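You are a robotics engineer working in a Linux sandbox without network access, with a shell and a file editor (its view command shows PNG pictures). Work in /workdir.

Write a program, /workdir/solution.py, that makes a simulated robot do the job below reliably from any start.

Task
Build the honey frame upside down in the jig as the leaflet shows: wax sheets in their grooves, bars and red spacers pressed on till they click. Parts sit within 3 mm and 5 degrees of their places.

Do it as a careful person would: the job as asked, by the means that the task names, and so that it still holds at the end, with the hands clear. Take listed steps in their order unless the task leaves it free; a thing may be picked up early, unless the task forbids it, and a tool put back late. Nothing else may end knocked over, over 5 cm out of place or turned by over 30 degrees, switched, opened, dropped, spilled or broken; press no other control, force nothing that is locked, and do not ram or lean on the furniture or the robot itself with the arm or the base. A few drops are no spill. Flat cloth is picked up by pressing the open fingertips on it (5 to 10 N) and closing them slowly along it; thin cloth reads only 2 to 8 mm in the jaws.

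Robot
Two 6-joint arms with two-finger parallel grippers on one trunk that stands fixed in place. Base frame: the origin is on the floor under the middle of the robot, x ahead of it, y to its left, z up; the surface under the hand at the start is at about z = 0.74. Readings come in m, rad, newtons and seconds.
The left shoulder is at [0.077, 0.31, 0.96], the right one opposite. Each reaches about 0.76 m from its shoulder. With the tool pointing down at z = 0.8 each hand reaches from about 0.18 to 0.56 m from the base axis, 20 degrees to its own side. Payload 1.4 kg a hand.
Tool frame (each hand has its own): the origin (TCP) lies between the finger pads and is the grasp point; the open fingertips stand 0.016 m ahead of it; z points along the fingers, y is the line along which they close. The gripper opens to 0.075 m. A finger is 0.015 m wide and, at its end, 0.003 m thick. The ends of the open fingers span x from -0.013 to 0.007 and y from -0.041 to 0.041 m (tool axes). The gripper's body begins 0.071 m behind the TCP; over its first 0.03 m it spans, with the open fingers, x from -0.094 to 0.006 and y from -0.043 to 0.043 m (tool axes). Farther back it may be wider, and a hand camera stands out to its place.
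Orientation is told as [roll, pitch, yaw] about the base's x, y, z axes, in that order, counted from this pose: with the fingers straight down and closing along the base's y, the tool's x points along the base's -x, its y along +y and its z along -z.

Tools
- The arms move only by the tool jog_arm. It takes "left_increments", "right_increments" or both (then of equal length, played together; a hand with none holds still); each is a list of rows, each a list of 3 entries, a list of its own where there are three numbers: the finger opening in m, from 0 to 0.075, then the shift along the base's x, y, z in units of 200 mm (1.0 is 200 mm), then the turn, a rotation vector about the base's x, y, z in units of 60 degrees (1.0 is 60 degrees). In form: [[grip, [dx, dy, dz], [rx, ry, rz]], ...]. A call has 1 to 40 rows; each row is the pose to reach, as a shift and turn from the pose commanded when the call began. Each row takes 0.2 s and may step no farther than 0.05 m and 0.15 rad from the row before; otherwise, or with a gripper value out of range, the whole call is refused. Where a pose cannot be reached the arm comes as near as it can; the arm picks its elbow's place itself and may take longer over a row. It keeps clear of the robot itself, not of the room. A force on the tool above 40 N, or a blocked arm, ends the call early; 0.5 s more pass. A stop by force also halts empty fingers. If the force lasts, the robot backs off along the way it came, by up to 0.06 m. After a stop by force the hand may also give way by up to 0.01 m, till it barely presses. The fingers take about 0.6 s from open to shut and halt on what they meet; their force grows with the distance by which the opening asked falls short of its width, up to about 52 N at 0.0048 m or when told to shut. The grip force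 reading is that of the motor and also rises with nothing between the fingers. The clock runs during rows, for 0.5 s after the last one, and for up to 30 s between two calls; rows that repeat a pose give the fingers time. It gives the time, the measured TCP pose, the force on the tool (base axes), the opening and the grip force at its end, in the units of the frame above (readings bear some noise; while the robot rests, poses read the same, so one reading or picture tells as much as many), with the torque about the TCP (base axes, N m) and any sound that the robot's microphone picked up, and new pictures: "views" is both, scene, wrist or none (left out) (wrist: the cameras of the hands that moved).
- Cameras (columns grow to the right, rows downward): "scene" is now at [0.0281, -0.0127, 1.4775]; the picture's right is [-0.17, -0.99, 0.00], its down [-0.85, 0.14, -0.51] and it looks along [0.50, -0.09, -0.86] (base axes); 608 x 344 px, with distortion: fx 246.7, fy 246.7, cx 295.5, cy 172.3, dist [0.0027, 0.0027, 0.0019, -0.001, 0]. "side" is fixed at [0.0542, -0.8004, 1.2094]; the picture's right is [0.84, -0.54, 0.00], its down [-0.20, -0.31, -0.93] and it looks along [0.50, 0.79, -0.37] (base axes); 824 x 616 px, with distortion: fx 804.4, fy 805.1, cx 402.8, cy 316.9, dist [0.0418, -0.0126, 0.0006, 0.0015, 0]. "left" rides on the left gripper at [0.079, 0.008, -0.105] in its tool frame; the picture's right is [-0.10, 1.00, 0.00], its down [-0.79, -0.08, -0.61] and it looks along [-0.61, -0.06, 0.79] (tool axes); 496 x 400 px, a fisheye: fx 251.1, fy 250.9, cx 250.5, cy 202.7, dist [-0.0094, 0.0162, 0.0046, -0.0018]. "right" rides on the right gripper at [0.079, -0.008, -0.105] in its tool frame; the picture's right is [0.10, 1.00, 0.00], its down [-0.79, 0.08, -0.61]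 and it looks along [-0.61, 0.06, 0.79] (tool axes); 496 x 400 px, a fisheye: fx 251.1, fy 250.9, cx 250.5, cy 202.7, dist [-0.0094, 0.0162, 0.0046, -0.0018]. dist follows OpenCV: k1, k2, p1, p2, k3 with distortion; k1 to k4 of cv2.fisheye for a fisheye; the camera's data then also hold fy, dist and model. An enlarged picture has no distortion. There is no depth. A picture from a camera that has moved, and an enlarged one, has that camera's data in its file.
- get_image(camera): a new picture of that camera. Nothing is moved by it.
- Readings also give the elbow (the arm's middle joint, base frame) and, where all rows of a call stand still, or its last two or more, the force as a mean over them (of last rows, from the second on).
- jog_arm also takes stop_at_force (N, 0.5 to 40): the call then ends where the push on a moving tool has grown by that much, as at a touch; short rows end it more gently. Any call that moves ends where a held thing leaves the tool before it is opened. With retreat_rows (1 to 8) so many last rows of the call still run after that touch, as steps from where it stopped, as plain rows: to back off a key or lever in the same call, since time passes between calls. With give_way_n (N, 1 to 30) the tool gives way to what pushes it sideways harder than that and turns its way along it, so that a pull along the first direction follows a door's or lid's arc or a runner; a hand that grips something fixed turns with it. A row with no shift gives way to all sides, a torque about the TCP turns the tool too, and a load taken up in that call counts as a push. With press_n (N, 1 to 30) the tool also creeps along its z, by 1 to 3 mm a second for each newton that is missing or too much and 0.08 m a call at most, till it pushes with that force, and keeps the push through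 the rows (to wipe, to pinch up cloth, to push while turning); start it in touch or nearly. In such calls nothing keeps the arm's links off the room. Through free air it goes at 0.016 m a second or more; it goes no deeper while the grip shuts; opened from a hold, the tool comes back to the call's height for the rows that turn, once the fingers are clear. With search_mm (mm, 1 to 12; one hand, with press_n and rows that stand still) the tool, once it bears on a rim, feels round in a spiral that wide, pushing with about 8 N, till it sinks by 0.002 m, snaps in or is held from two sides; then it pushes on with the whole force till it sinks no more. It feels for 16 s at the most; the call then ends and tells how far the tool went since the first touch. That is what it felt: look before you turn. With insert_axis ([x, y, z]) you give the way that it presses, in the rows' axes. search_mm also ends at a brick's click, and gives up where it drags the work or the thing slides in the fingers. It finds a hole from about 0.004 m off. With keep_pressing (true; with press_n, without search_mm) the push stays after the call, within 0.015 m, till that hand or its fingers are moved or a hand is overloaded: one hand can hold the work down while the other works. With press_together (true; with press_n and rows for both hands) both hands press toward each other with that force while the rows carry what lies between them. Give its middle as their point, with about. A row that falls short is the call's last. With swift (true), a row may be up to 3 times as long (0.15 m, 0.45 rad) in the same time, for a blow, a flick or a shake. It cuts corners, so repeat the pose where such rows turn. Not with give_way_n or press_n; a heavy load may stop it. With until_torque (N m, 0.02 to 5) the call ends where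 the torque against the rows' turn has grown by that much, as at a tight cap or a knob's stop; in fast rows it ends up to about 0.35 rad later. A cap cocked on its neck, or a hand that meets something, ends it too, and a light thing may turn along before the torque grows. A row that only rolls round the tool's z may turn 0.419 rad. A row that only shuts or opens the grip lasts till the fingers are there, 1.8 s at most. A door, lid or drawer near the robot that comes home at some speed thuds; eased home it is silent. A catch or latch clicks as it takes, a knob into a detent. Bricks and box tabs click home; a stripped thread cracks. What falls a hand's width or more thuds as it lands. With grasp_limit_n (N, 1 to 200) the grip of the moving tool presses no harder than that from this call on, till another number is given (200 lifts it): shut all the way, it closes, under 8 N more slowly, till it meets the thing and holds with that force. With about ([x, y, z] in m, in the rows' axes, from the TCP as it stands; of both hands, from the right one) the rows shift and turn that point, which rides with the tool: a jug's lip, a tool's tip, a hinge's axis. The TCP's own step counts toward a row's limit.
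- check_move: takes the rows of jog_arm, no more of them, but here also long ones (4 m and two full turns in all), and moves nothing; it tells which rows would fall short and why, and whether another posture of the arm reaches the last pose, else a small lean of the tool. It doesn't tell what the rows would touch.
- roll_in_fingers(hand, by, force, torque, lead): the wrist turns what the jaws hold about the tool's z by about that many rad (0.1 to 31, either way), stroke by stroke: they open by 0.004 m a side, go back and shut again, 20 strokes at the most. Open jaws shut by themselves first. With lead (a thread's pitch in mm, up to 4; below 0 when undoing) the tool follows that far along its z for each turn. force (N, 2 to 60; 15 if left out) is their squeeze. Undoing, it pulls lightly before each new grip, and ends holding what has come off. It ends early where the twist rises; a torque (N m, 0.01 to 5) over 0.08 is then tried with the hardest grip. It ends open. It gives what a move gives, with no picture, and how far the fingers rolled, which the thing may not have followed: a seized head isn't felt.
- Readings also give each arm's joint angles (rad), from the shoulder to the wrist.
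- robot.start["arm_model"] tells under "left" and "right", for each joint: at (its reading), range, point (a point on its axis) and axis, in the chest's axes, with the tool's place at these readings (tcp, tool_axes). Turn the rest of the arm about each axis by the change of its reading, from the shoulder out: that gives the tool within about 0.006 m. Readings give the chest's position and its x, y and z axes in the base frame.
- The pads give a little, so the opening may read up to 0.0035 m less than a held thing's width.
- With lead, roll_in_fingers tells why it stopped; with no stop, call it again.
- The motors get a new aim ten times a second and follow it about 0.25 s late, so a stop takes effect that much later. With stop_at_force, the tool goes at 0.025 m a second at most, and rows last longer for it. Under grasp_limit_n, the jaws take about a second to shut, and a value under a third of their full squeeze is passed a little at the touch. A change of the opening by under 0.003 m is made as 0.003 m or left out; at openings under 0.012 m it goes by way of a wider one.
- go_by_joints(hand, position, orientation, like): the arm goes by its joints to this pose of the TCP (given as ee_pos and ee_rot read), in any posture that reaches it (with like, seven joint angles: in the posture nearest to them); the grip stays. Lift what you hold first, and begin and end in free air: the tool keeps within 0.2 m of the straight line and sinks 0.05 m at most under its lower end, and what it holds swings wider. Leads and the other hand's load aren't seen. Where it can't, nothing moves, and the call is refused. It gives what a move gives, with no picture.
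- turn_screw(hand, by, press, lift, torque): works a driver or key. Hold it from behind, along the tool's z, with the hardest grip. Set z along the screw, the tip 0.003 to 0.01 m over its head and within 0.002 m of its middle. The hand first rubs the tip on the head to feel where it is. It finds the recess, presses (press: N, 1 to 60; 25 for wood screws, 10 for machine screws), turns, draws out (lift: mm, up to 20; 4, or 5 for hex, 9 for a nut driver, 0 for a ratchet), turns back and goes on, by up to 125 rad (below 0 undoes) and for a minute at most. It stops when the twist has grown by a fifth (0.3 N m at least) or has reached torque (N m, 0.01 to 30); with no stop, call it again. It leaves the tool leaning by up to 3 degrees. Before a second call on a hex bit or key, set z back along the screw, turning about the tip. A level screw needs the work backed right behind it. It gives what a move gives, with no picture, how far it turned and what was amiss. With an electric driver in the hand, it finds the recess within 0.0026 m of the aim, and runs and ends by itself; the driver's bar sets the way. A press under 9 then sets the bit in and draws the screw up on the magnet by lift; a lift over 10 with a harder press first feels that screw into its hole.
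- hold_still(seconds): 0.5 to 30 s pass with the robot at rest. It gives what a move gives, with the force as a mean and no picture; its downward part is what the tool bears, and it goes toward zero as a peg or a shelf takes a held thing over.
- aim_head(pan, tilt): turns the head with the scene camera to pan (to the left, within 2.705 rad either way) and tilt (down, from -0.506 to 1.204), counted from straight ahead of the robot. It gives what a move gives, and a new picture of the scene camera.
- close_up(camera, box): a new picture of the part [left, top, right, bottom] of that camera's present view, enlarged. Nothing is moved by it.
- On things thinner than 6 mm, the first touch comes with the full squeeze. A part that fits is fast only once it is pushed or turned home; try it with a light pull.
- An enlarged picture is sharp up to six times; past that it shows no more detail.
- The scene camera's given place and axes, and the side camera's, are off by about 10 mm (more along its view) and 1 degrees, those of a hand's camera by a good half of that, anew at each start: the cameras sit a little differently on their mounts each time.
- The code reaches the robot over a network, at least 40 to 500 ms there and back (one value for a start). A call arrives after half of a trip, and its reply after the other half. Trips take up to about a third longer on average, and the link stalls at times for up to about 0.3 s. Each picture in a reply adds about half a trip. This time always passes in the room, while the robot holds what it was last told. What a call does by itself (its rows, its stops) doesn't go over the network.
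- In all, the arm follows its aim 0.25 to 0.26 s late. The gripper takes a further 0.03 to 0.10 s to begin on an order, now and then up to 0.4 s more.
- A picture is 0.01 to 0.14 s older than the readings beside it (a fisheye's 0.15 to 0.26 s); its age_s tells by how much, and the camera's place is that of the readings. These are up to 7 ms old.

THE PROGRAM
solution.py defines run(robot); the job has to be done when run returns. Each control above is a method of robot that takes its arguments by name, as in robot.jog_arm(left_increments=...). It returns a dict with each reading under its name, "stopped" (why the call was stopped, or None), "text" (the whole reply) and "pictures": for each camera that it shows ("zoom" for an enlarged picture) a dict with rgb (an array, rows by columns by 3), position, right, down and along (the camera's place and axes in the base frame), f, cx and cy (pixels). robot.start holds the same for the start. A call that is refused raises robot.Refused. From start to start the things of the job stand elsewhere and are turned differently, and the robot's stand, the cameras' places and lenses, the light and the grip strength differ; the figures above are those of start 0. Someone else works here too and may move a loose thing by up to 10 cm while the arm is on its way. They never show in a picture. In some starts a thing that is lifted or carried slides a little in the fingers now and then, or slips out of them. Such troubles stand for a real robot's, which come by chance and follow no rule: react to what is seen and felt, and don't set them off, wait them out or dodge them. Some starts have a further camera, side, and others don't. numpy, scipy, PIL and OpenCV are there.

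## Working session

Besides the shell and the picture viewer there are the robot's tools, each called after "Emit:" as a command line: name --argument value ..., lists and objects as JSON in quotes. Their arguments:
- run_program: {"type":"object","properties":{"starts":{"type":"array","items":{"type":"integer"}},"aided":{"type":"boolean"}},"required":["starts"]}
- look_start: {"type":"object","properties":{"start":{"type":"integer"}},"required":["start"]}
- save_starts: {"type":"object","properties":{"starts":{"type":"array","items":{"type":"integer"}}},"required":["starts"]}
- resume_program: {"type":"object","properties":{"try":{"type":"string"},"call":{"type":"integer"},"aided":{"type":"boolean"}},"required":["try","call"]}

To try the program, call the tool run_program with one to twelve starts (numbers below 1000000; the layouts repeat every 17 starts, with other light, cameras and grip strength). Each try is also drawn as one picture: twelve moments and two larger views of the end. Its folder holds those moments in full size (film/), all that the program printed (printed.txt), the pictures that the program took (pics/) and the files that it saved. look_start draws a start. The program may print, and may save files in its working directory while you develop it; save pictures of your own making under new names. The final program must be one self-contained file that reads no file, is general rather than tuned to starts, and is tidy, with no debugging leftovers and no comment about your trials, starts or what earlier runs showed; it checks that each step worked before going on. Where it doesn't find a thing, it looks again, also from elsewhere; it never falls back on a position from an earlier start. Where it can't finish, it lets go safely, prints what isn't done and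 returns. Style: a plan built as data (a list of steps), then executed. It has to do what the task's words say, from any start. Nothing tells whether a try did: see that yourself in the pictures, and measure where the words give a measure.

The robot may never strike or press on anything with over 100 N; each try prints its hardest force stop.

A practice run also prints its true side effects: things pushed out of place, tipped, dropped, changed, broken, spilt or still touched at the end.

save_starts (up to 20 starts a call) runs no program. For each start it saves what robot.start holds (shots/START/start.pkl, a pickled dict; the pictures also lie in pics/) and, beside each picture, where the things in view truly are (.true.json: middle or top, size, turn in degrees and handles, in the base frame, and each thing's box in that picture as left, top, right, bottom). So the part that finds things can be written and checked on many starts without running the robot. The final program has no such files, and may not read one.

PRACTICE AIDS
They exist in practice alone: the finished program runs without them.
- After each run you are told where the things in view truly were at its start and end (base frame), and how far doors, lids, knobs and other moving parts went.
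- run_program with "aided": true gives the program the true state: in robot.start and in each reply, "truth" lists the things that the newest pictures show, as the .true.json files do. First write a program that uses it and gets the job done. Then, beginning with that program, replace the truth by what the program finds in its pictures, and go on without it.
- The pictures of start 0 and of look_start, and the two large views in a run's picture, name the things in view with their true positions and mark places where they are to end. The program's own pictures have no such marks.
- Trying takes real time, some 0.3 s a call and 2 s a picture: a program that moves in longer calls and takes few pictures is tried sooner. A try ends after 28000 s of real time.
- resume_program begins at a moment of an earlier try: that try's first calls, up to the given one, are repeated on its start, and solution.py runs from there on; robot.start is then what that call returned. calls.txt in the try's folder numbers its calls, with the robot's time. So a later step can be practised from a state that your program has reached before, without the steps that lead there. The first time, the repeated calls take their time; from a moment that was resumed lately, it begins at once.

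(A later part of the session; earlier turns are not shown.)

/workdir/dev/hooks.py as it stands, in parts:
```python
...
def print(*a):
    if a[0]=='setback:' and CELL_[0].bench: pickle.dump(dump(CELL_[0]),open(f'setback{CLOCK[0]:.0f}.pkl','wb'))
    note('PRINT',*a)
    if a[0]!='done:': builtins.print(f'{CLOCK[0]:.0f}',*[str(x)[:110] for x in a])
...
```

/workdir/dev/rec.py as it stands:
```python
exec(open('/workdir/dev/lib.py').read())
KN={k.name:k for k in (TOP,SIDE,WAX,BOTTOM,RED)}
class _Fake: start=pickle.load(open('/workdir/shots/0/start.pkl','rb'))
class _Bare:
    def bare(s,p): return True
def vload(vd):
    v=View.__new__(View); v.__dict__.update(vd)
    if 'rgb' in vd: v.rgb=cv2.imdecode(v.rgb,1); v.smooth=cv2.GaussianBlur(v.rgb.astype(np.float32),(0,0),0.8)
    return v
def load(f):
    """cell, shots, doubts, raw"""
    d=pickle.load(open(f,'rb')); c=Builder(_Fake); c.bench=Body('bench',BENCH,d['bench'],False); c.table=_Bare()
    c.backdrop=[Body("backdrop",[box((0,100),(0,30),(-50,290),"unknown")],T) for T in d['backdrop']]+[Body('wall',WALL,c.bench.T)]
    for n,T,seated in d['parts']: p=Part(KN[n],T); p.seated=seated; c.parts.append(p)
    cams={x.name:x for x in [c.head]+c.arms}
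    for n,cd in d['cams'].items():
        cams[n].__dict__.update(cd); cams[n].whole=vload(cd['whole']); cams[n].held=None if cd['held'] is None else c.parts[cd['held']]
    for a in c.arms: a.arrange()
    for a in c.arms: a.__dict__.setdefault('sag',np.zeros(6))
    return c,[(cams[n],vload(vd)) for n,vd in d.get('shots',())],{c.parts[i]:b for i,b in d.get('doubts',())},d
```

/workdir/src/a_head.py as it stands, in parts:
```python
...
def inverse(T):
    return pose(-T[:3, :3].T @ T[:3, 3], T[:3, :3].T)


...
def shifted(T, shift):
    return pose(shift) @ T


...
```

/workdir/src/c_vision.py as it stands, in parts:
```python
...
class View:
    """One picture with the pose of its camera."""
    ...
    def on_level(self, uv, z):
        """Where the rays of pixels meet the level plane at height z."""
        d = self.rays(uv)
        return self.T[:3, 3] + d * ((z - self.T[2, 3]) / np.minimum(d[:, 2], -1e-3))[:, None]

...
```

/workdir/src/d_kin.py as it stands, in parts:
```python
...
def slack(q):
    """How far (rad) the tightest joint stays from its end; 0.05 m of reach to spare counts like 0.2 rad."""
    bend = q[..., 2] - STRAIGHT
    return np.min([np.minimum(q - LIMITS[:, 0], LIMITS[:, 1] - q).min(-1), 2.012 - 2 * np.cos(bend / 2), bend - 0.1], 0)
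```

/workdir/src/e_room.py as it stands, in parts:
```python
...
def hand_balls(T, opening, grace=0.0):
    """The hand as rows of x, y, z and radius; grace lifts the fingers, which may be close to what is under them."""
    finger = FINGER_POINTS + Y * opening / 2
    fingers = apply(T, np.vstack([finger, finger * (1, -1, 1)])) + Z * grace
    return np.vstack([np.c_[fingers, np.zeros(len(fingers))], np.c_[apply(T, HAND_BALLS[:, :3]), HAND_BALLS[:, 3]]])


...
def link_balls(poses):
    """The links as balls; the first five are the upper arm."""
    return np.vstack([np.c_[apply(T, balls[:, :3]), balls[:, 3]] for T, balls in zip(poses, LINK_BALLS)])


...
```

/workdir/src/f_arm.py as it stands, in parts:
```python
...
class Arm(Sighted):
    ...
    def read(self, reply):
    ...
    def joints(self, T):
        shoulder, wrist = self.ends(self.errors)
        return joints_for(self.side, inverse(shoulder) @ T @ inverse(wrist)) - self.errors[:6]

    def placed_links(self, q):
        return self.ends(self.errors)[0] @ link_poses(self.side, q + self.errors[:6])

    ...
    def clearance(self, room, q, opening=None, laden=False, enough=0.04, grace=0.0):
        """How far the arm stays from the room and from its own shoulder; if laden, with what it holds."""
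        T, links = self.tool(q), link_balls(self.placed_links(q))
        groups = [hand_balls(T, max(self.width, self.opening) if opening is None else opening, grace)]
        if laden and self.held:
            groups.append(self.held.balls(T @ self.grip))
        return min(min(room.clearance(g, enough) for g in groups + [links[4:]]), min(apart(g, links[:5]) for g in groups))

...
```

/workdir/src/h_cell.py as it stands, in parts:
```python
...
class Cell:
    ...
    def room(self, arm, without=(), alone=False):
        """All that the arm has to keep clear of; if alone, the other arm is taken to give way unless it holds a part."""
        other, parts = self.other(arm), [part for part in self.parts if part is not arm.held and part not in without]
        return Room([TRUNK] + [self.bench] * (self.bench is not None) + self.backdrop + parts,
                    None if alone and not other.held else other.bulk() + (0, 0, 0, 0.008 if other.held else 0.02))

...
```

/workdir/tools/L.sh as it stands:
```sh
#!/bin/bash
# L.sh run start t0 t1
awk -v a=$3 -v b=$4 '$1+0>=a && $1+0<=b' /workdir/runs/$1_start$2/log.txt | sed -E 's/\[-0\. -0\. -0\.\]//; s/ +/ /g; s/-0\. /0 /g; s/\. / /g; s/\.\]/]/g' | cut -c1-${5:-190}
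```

View /tmp/o.png

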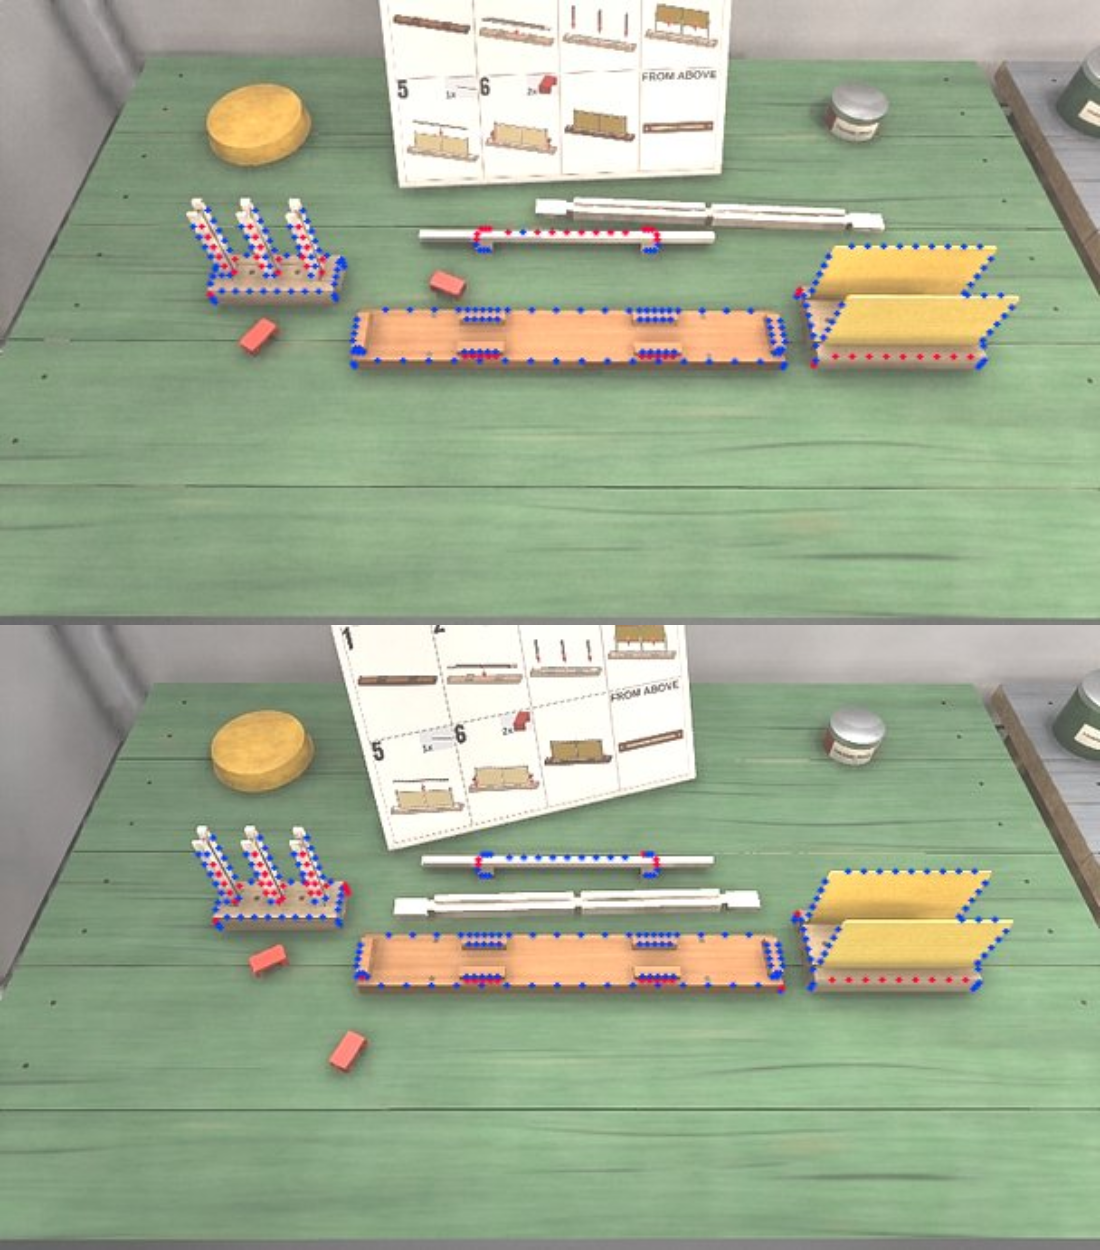

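```bash
cd /workdir && grep -m1 "#####" runs/026_start33/log.txt; grep -n "" runs/026_start33/calls.txt | sed -n 44,54p | cut -c1-260; cat > /tmp/t2.py <<'EOF'
exec(open('/workdir/dev/rec.py').read())
c,_,_,d=load('/workdir/runs/026_start21/setback307.pkl')
a=c.arms[0]; room=c.room(a)
print(a.q, a.width,a.opening, 'clear',a.clearance(room,a.q,laden=True))
print('hand',room.clearance(hand_balls(a.T,a.opening)),'links',[round(room.clearance(b[None]),3) for b in link_balls(a.placed_links(a.q))[4:]])
print(gap(np.eye(4),inverse(c.bench.T)@a.T)*1e3, a.T[:3,2])
for far in (0.01,0.02,0.04,0.08,0.14,0.2):
    out=[]
    for shift in (Z*far,-a.T[:3,2]*far,(Z-X)*far*.7):
        q=a.joints(shifted(a.T,shift)); out.append((round(float(slack(q)),2),round(a.clearance(room,q),3)))
    print(far,out)
EOF
python3 /tmp/t2.py
```

```text
  73.9 ##### top bar SEAT [0. 0. 20. 0. 0. 0.] r0.18@[0,-25,10] w22 t40 k1 t0.1
44:44 105.8 s jog_arm
45:45 108.5 s jog_arm
46:46 108.9 s close_up
47:47 109.5 s close_up
48:48 110.1 s close_up
49:49 110.8 s close_up
50:50 115.5 s jog_arm
51:51 117.0 s jog_arm
52:52 118.6 s jog_arm
53:53 125.5 s jog_arm
54:54 127.7 s jog_arm
[-1.19  1.08 -0.31 -1.99  1.16  0.39] 0.0224 0.031 clear 0.014384985412056461
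hand 0.02289976892670764 links [np.float64(0.014), np.float64(0.039), 0.04, 0.04, 0.04, 0.04, 0.04, 0.04, 0.04, 0.04, 0.04, 0.04, 0.04]
[ -47.67 -173.64  125.44  -19.38 1692.74   -3.53] [ 0.99  0.01 -0.12]
0.01 [(0.27, np.float64(0.013)), (0.28, np.float64(0.01)), (0.27, np.float64(0.01))]
0.02 [(0.26, np.float64(0.012)), (0.29, np.float64(0.005)), (0.28, np.float64(0.006))]
0.04 [(0.26, np.float64(0.01)), (0.31, np.float64(-0.005)), (0.29, np.float64(-0.002))]
0.08 [(0.24, np.float64(0.007)), (0.24, np.float64(-0.024)), (0.28, np.float64(-0.017))]
0.14 [(0.19, np.float64(0.002)), (0.15, np.float64(-0.052)), (0.21, np.float64(-0.038))]
0.2 [(0.11, np.float64(0.002)), (0.1, np.float64(-0.079)), (0.15, np.float64(-0.055))]
```

```bash
cd /workdir && python3 - <<'EOF'
from PIL import Image
im=Image.open('runs/026_start21/film.png'); print(im.size)
import glob; print(sorted(glob.glob('runs/026_start21/film/*')))
EOF
```

```text
(1280, 1000)
['runs/026_start21/film/00_0s.png', 'runs/026_start21/film/01_33s.png', 'runs/026_start21/film/02_71s.png', 'runs/026_start21/film/03_112s.png', 'runs/026_start21/film/04_167s.png', 'runs/026_start21/film/05_237s.png', 'runs/026_start21/film/06_376s.png', 'runs/026_start21/film/07_522s.png', 'runs/026_start21/film/08_688s.png', 'runs/026_start21/film/09_805s.png', 'runs/026_start21/film/10_940s.png', 'runs/026_start21/film/11_1079s.png']
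```

View /workdir/runs/026_start21/film.png

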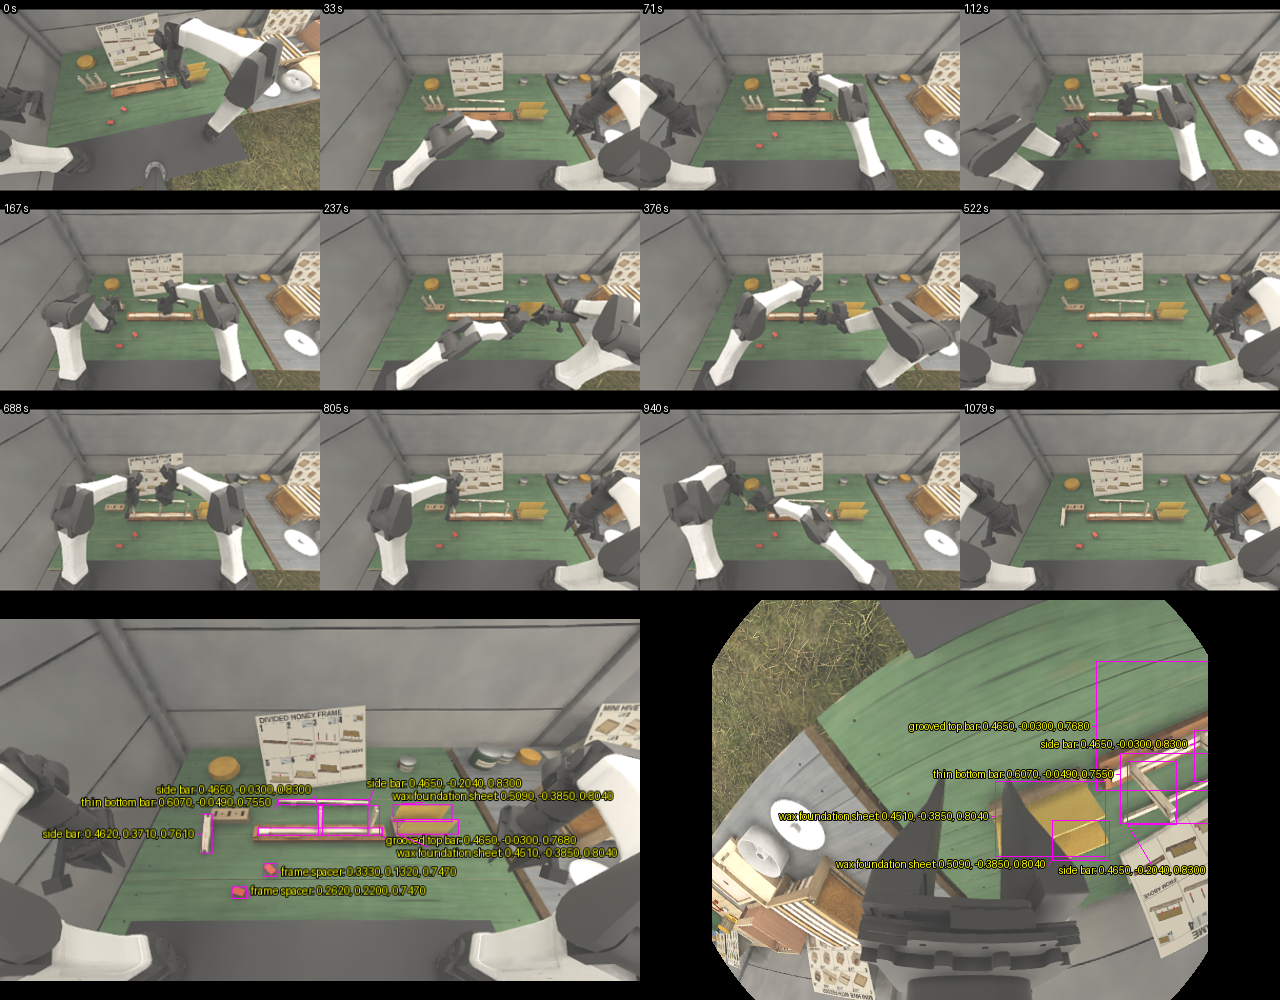

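```bash
cd /workdir && tools/L.sh 026 21 545 790 200 | grep -v "travel\|jaws" | head -64; cat > /tmp/t3.py <<'EOF'
exec(open('/workdir/dev/lib.py').read())
for k in (0,3,7):
    st=pickle.load(open(f'/workdir/shots/{k}/start.pkl','rb')); v=View(st['pictures']['scene'])
    if k==0: print(v.on_level(np.array([(100,302),(440,256),(292,333),(497,335.)]),0.893))
EOF
python3 /tmp/t3.py
```

```text
 546.9 == grasp done TRUE [0 0 90] yaw -90.0 tilt 1 est [0.5 -1.7 90 ]
 549.8 slide r [0.5 1 0 0 0.1 -0.1] miss1.0 w21.3 F[-0.3 0 -2.5]
 549.8 v028 r:0.47/148 d2.1 s:0.26/364 d1.4 | side bar 0.48 0.53/46 [-0.8 2.4 52.7 1.3 0.7 0.7] mv5.1 f20 t2.9
 549.8 == lift done TRUE [-1 2 122] yaw -90.0 tilt 1 est [0.1 0.8 122.7]
 561.1 v029 l:0.26/241 d4.6 r:0.43/158 d0.5 s:0.32/307 d1.0 | side bar 0.33 0.49/88 [-4 -0.2 44.2 1.5 1.3 -1.7] mv1.5 f35 t6.3
 575.2 steady r [0 0.3 -0.7 -0.1 0.2 0.1] miss0.5 w21.3 F[0.4 -1.1 -0.3] 14s
 575.2 v030 l:0.30/248 d0.9 r:0.60/148 d1.8 s:0.38/300 d0.3 | side bar 0.32 0.46/98 [-0.1 2.2 40.8 4.1 0.8 0 ] mv1.0 f25 t4.3
 582.3 part [-3.4 1 32.5 3.8 0.6 0 ] w21.3 F[1.2 0.1 -1.2]
 584.7 part [-1.7 -1 30.3 4 0.2 -0.1] [0 -0.7 -1 ] w21.3 F[-1.5 -0.2 -0.4]
 587.5 part [-1 1 24.4 0.5 0.2 -0.4] w21.3 F[1.2 0 -0.9]
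 589.7 part [-0.9 1.2 21.7 0.5 0.2 -0.2] w21.3 F[-2.6 -2 -0.9]
 591.8 part [-0.4 0.3 21.4 0.3 0.1 -0.1] w21.3 F[-5.1 -2.9 -1.7]
 591.8 == put done TRUE [-1 1 91] yaw -90.0 tilt 1 est [-0.3 -0.1 91.4]
 593.6 == press done clicks 2 TRUE [-1 1 91] yaw -90.0 tilt 1 est [0 -0.4 92 ]
 599.5 slide r [1.8 2 4.1 0.6 -0.7 0.1] miss2.9 w35.2 F[1.6 0.6 0.5]
 599.5 == let_go done TRUE [0 0 90] yaw -90.0 tilt 0 est [0 -0.4 92 ]
 599.5 PRINT done: press on the middle side bar
 599.5 ##### side bar SEAT [0 173.5 20 0 0 0 ] l0.19@[0,0,100] w9 t15 k0 t0.5
 607.2 v031 l:0.86/55 d0.6 s:0.85/107 d0.4 | side bar 0.61 0.72/107 [75.2 385.2 6.2 0 -0.1 -0.1] mv0.4 f4 t0.3
 611.5 steady l [0.2 -1.5 -2.6 -0.3 0.2 0.2] miss1.7 w31.4 F[10 1.4 1.6] 4s
 614.9 slide l [0.6 0 2.6 -0.1 -0.1 0.3] miss1.0 w31.4 F[-0.6 -0.2 1.7]
 629.6 steady l [-1.5 1.5 -1.1 -0.2 0.3 0 ] miss2.1 w31.4 F[-0.5 0.2 -1.4] 15s
 631.4 == grasp done TRUE [75 386 76] yaw -90.0 tilt 1 est [75.2 385.2 76.2]
 634.6 slide l [0.6 -0.5 1.1 0 0.1 0.2] miss0.7 w8.4 F[-4.2 -0.7 -1.5]
 634.6 v032 l:0.84/53 d1.4 s:0.85/67 d0.2 | side bar 0.35 0.61/78 [74.4 384 48.2 -0.5 0.7 -0.7] mv1.7 f12 t1.1
 634.6 == lift done TRUE [76 385 117] yaw -90.0 tilt 1 est [75.3 384.6 118.2]
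 641.2 route right None t2.2
 641.2 v033 l:0.72/273 d1.4 s:0.72/280 d1.3 | side bar 0.30 0.49/79 [-1 177.6 54.2 3.5 0.6 0.1] mv1.1 f12 t1.4
 648.7 steady l [-0.8 -0.3 0.7 0 0 0.1] miss0.9 w8.4 F[-3.3 1.3 -1.4] 8s
 648.7 v034 l:0.72/282 d0.6 s:0.71/270 d0.6 | side bar 0.31 0.48/69 [-2.5 175.2 42 3.9 0.3 -0.1] mv2.0 f12 t1.3
 654.0 steady l [-0.2 -0.6 -0.6 0 0.1 0.1] miss0.8 w8.4 F[-0.1 0.1 0 ] 5s
 654.0 v035 l:0.72/280 d0.5 s:0.71/272 d0.3 | side bar 0.33 0.47/64 [-1.6 176.1 41.1 4 0.3 0.1] mv1.2 f12 t1.5
 663.2 steady l [0.3 0 -1.9 0.1 0 -0.1] miss0.6 w8.4 F[3.9 -2 0.7] 9s
 665.3 part [-1.5 176.1 34.4 4 0 0.1] w8.4 F[2.7 -0.4 0.5]
 667.9 part [0.3 172.1 32.3 4 0 0.1] [0 -0.7 -1 ] w8.4 F[-6.5 2.9 -0.8]
 670.7 part [3.1 173.5 32.1 0 -0.9 -0.2] w8.4 F[0.8 -2.3 3 ]
 673.1 part [4.2 172.8 31.8 -0.1 -0.8 0.2] [0 0 -1.2] w8.4 F[-0.1 0.6 4.1]
 675.5 part [4.3 172.8 31.6 -0.2 -0.7 -0.2] [0 0 -2.4] w8.4 F[-1.5 1 5.8]
 677.5 part [0.9 175.9 47.1 3.7 0 -0.1] w8.4 F[-0.2 0.1 0.8]
 677.5 v036 l:0.69/280 d0.8 s:0.67/270 d1.1 | side bar 0.34 0.53/70 [0.9 176.6 50.9 3.6 1.2 1.3] mv3.9 f12 t1.0
 682.5 steady l [-0.2 -0.5 -0.5 0.2 0.2 0.1] miss0.7 w8.4 F[-1 -0.7 -0.3] 5s
 682.5 v037 l:0.71/282 d0.6 s:0.69/256 d0.8 | side bar 0.52 0.63/48 [-2.4 174.5 42.5 3.8 1.2 -0.3] mv3.0 f12 t1.6 stray side bar 3
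 691.7 steady l [-0.5 -0.5 2.4 -0.1 -0.1 0 ] miss1.0 w8.4 F[0 -1.3 0.5] 9s
 691.7 v038 l:0.72/280 d0.4 s:0.70/253 d0.6 | side bar 0.26 0.51/53 [1 176.1 44 3.9 -0.7 -0.1] mv1.3 f12 t1.2
 696.9 steady l [0.3 0.3 -0.6 0.1 0 0 ] miss0.6 w8.4 F[0.5 -0.5 0.2] 5s
 699.1 part [0.2 175.1 38.5 3.9 -0.2 0 ] w8.4 F[4.9 -2 3.2]
 702.1 part [1.6 170.7 37.9 3.6 -0.5 0 ] [0 -0.7 -1 ] w8.4 F[0.7 -1.1 4.1]
 705.0 part [4.4 172.6 38 -0.3 -1 -0.1] w8.4 F[-2.1 1.2 1 ]
 707.4 part [4.3 172.5 37.8 -0.4 -1 -0.1] [0 0 -1.2] w8.4 F[2.8 -1.2 5.3]
 709.9 part [3.8 171.8 37.5 -0.3 -1 0 ] [0 0 -2.4] w8.4 F[-0.3 -0.8 5.4]
 711.7 part [-2.4 177.3 44.9 4 0.4 0.1] w8.4 F[-1.8 0.8 0.2]
 711.7 v039 l:0.71/278 d1.3 s:0.68/247 d0.2 | side bar 0.37 0.56/46 [-5.1 178 43.8 3.9 2.5 -0.8] mv2.9 f12 t1.8
 724.7 steady l [0.6 0.4 2 0.3 0.2 0 ] miss1.1 w8.4 F[-0.1 0.2 0.4] 13s
 724.7 v040 l:0.71/278 d0.4 s:0.67/243 d0.5 | side bar 0.41 0.56/43 [-2.2 177.1 43.1 4.1 1.2 0 ] mv2.4 f12 t1.0
 736.9 steady l [-1 0.6 2.4 0.1 -0.1 0 ] miss1.3 w8.4 F[1.3 0.2 0.1] 12s
 739.3 part [-0.9 176.5 36.8 4 0.1 0.1] w8.4 F[-1.2 0.5 2.1]
 742.1 part [4.1 170.5 36.6 3.5 -0.5 -0.2] [0 -0.7 -1 ] w8.4 F[-0.7 0.6 2.7]
 745.0 part [3.3 172.8 36.9 0.2 -0.8 -0.2] w8.4 F[2.2 -1.5 1.9]
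 747.4 part [3.7 172.9 36.1 -0.1 -0.7 0 ] [0 0 -1.2] w8.4 F[2.4 -0.7 5.2]
 749.8 part [3.7 173.2 35.8 -0.2 -0.5 -0.2] [0 0 -2.4] w8.4 F[-1.5 -0.1 5.9]
 751.7 part [-0.1 176.3 45.6 4.1 0.2 0.1] w8.4 F[1 0.4 0.1]
 751.7 v041 l:0.71/280 d1.0 s:0.70/245 d0.4 | side bar 0.39 0.61/46 [1.2 176.7 46.1 3.9 -0.5 0.1] mv1.5 f12 t0.8
 763.7 steady l [0.8 -0.1 -0.6 -0.1 0.1 -0.1] miss0.7 w8.4 F[1 -0.1 -0.6] 12s
 763.7 v042 l:0.71/277 d0.4 s:0.68/247 d0.3 | side bar 0.49 0.60/42 [0.3 176.1 40.5 4 0.2 -0.1] mv0.5 f12 t1.6
[[ 0.13  0.38  0.89]
 [ 0.09 -0.36  0.89]
 [ 0.01 -0.    0.89]
 [-0.06 -0.4   0.89]]
```

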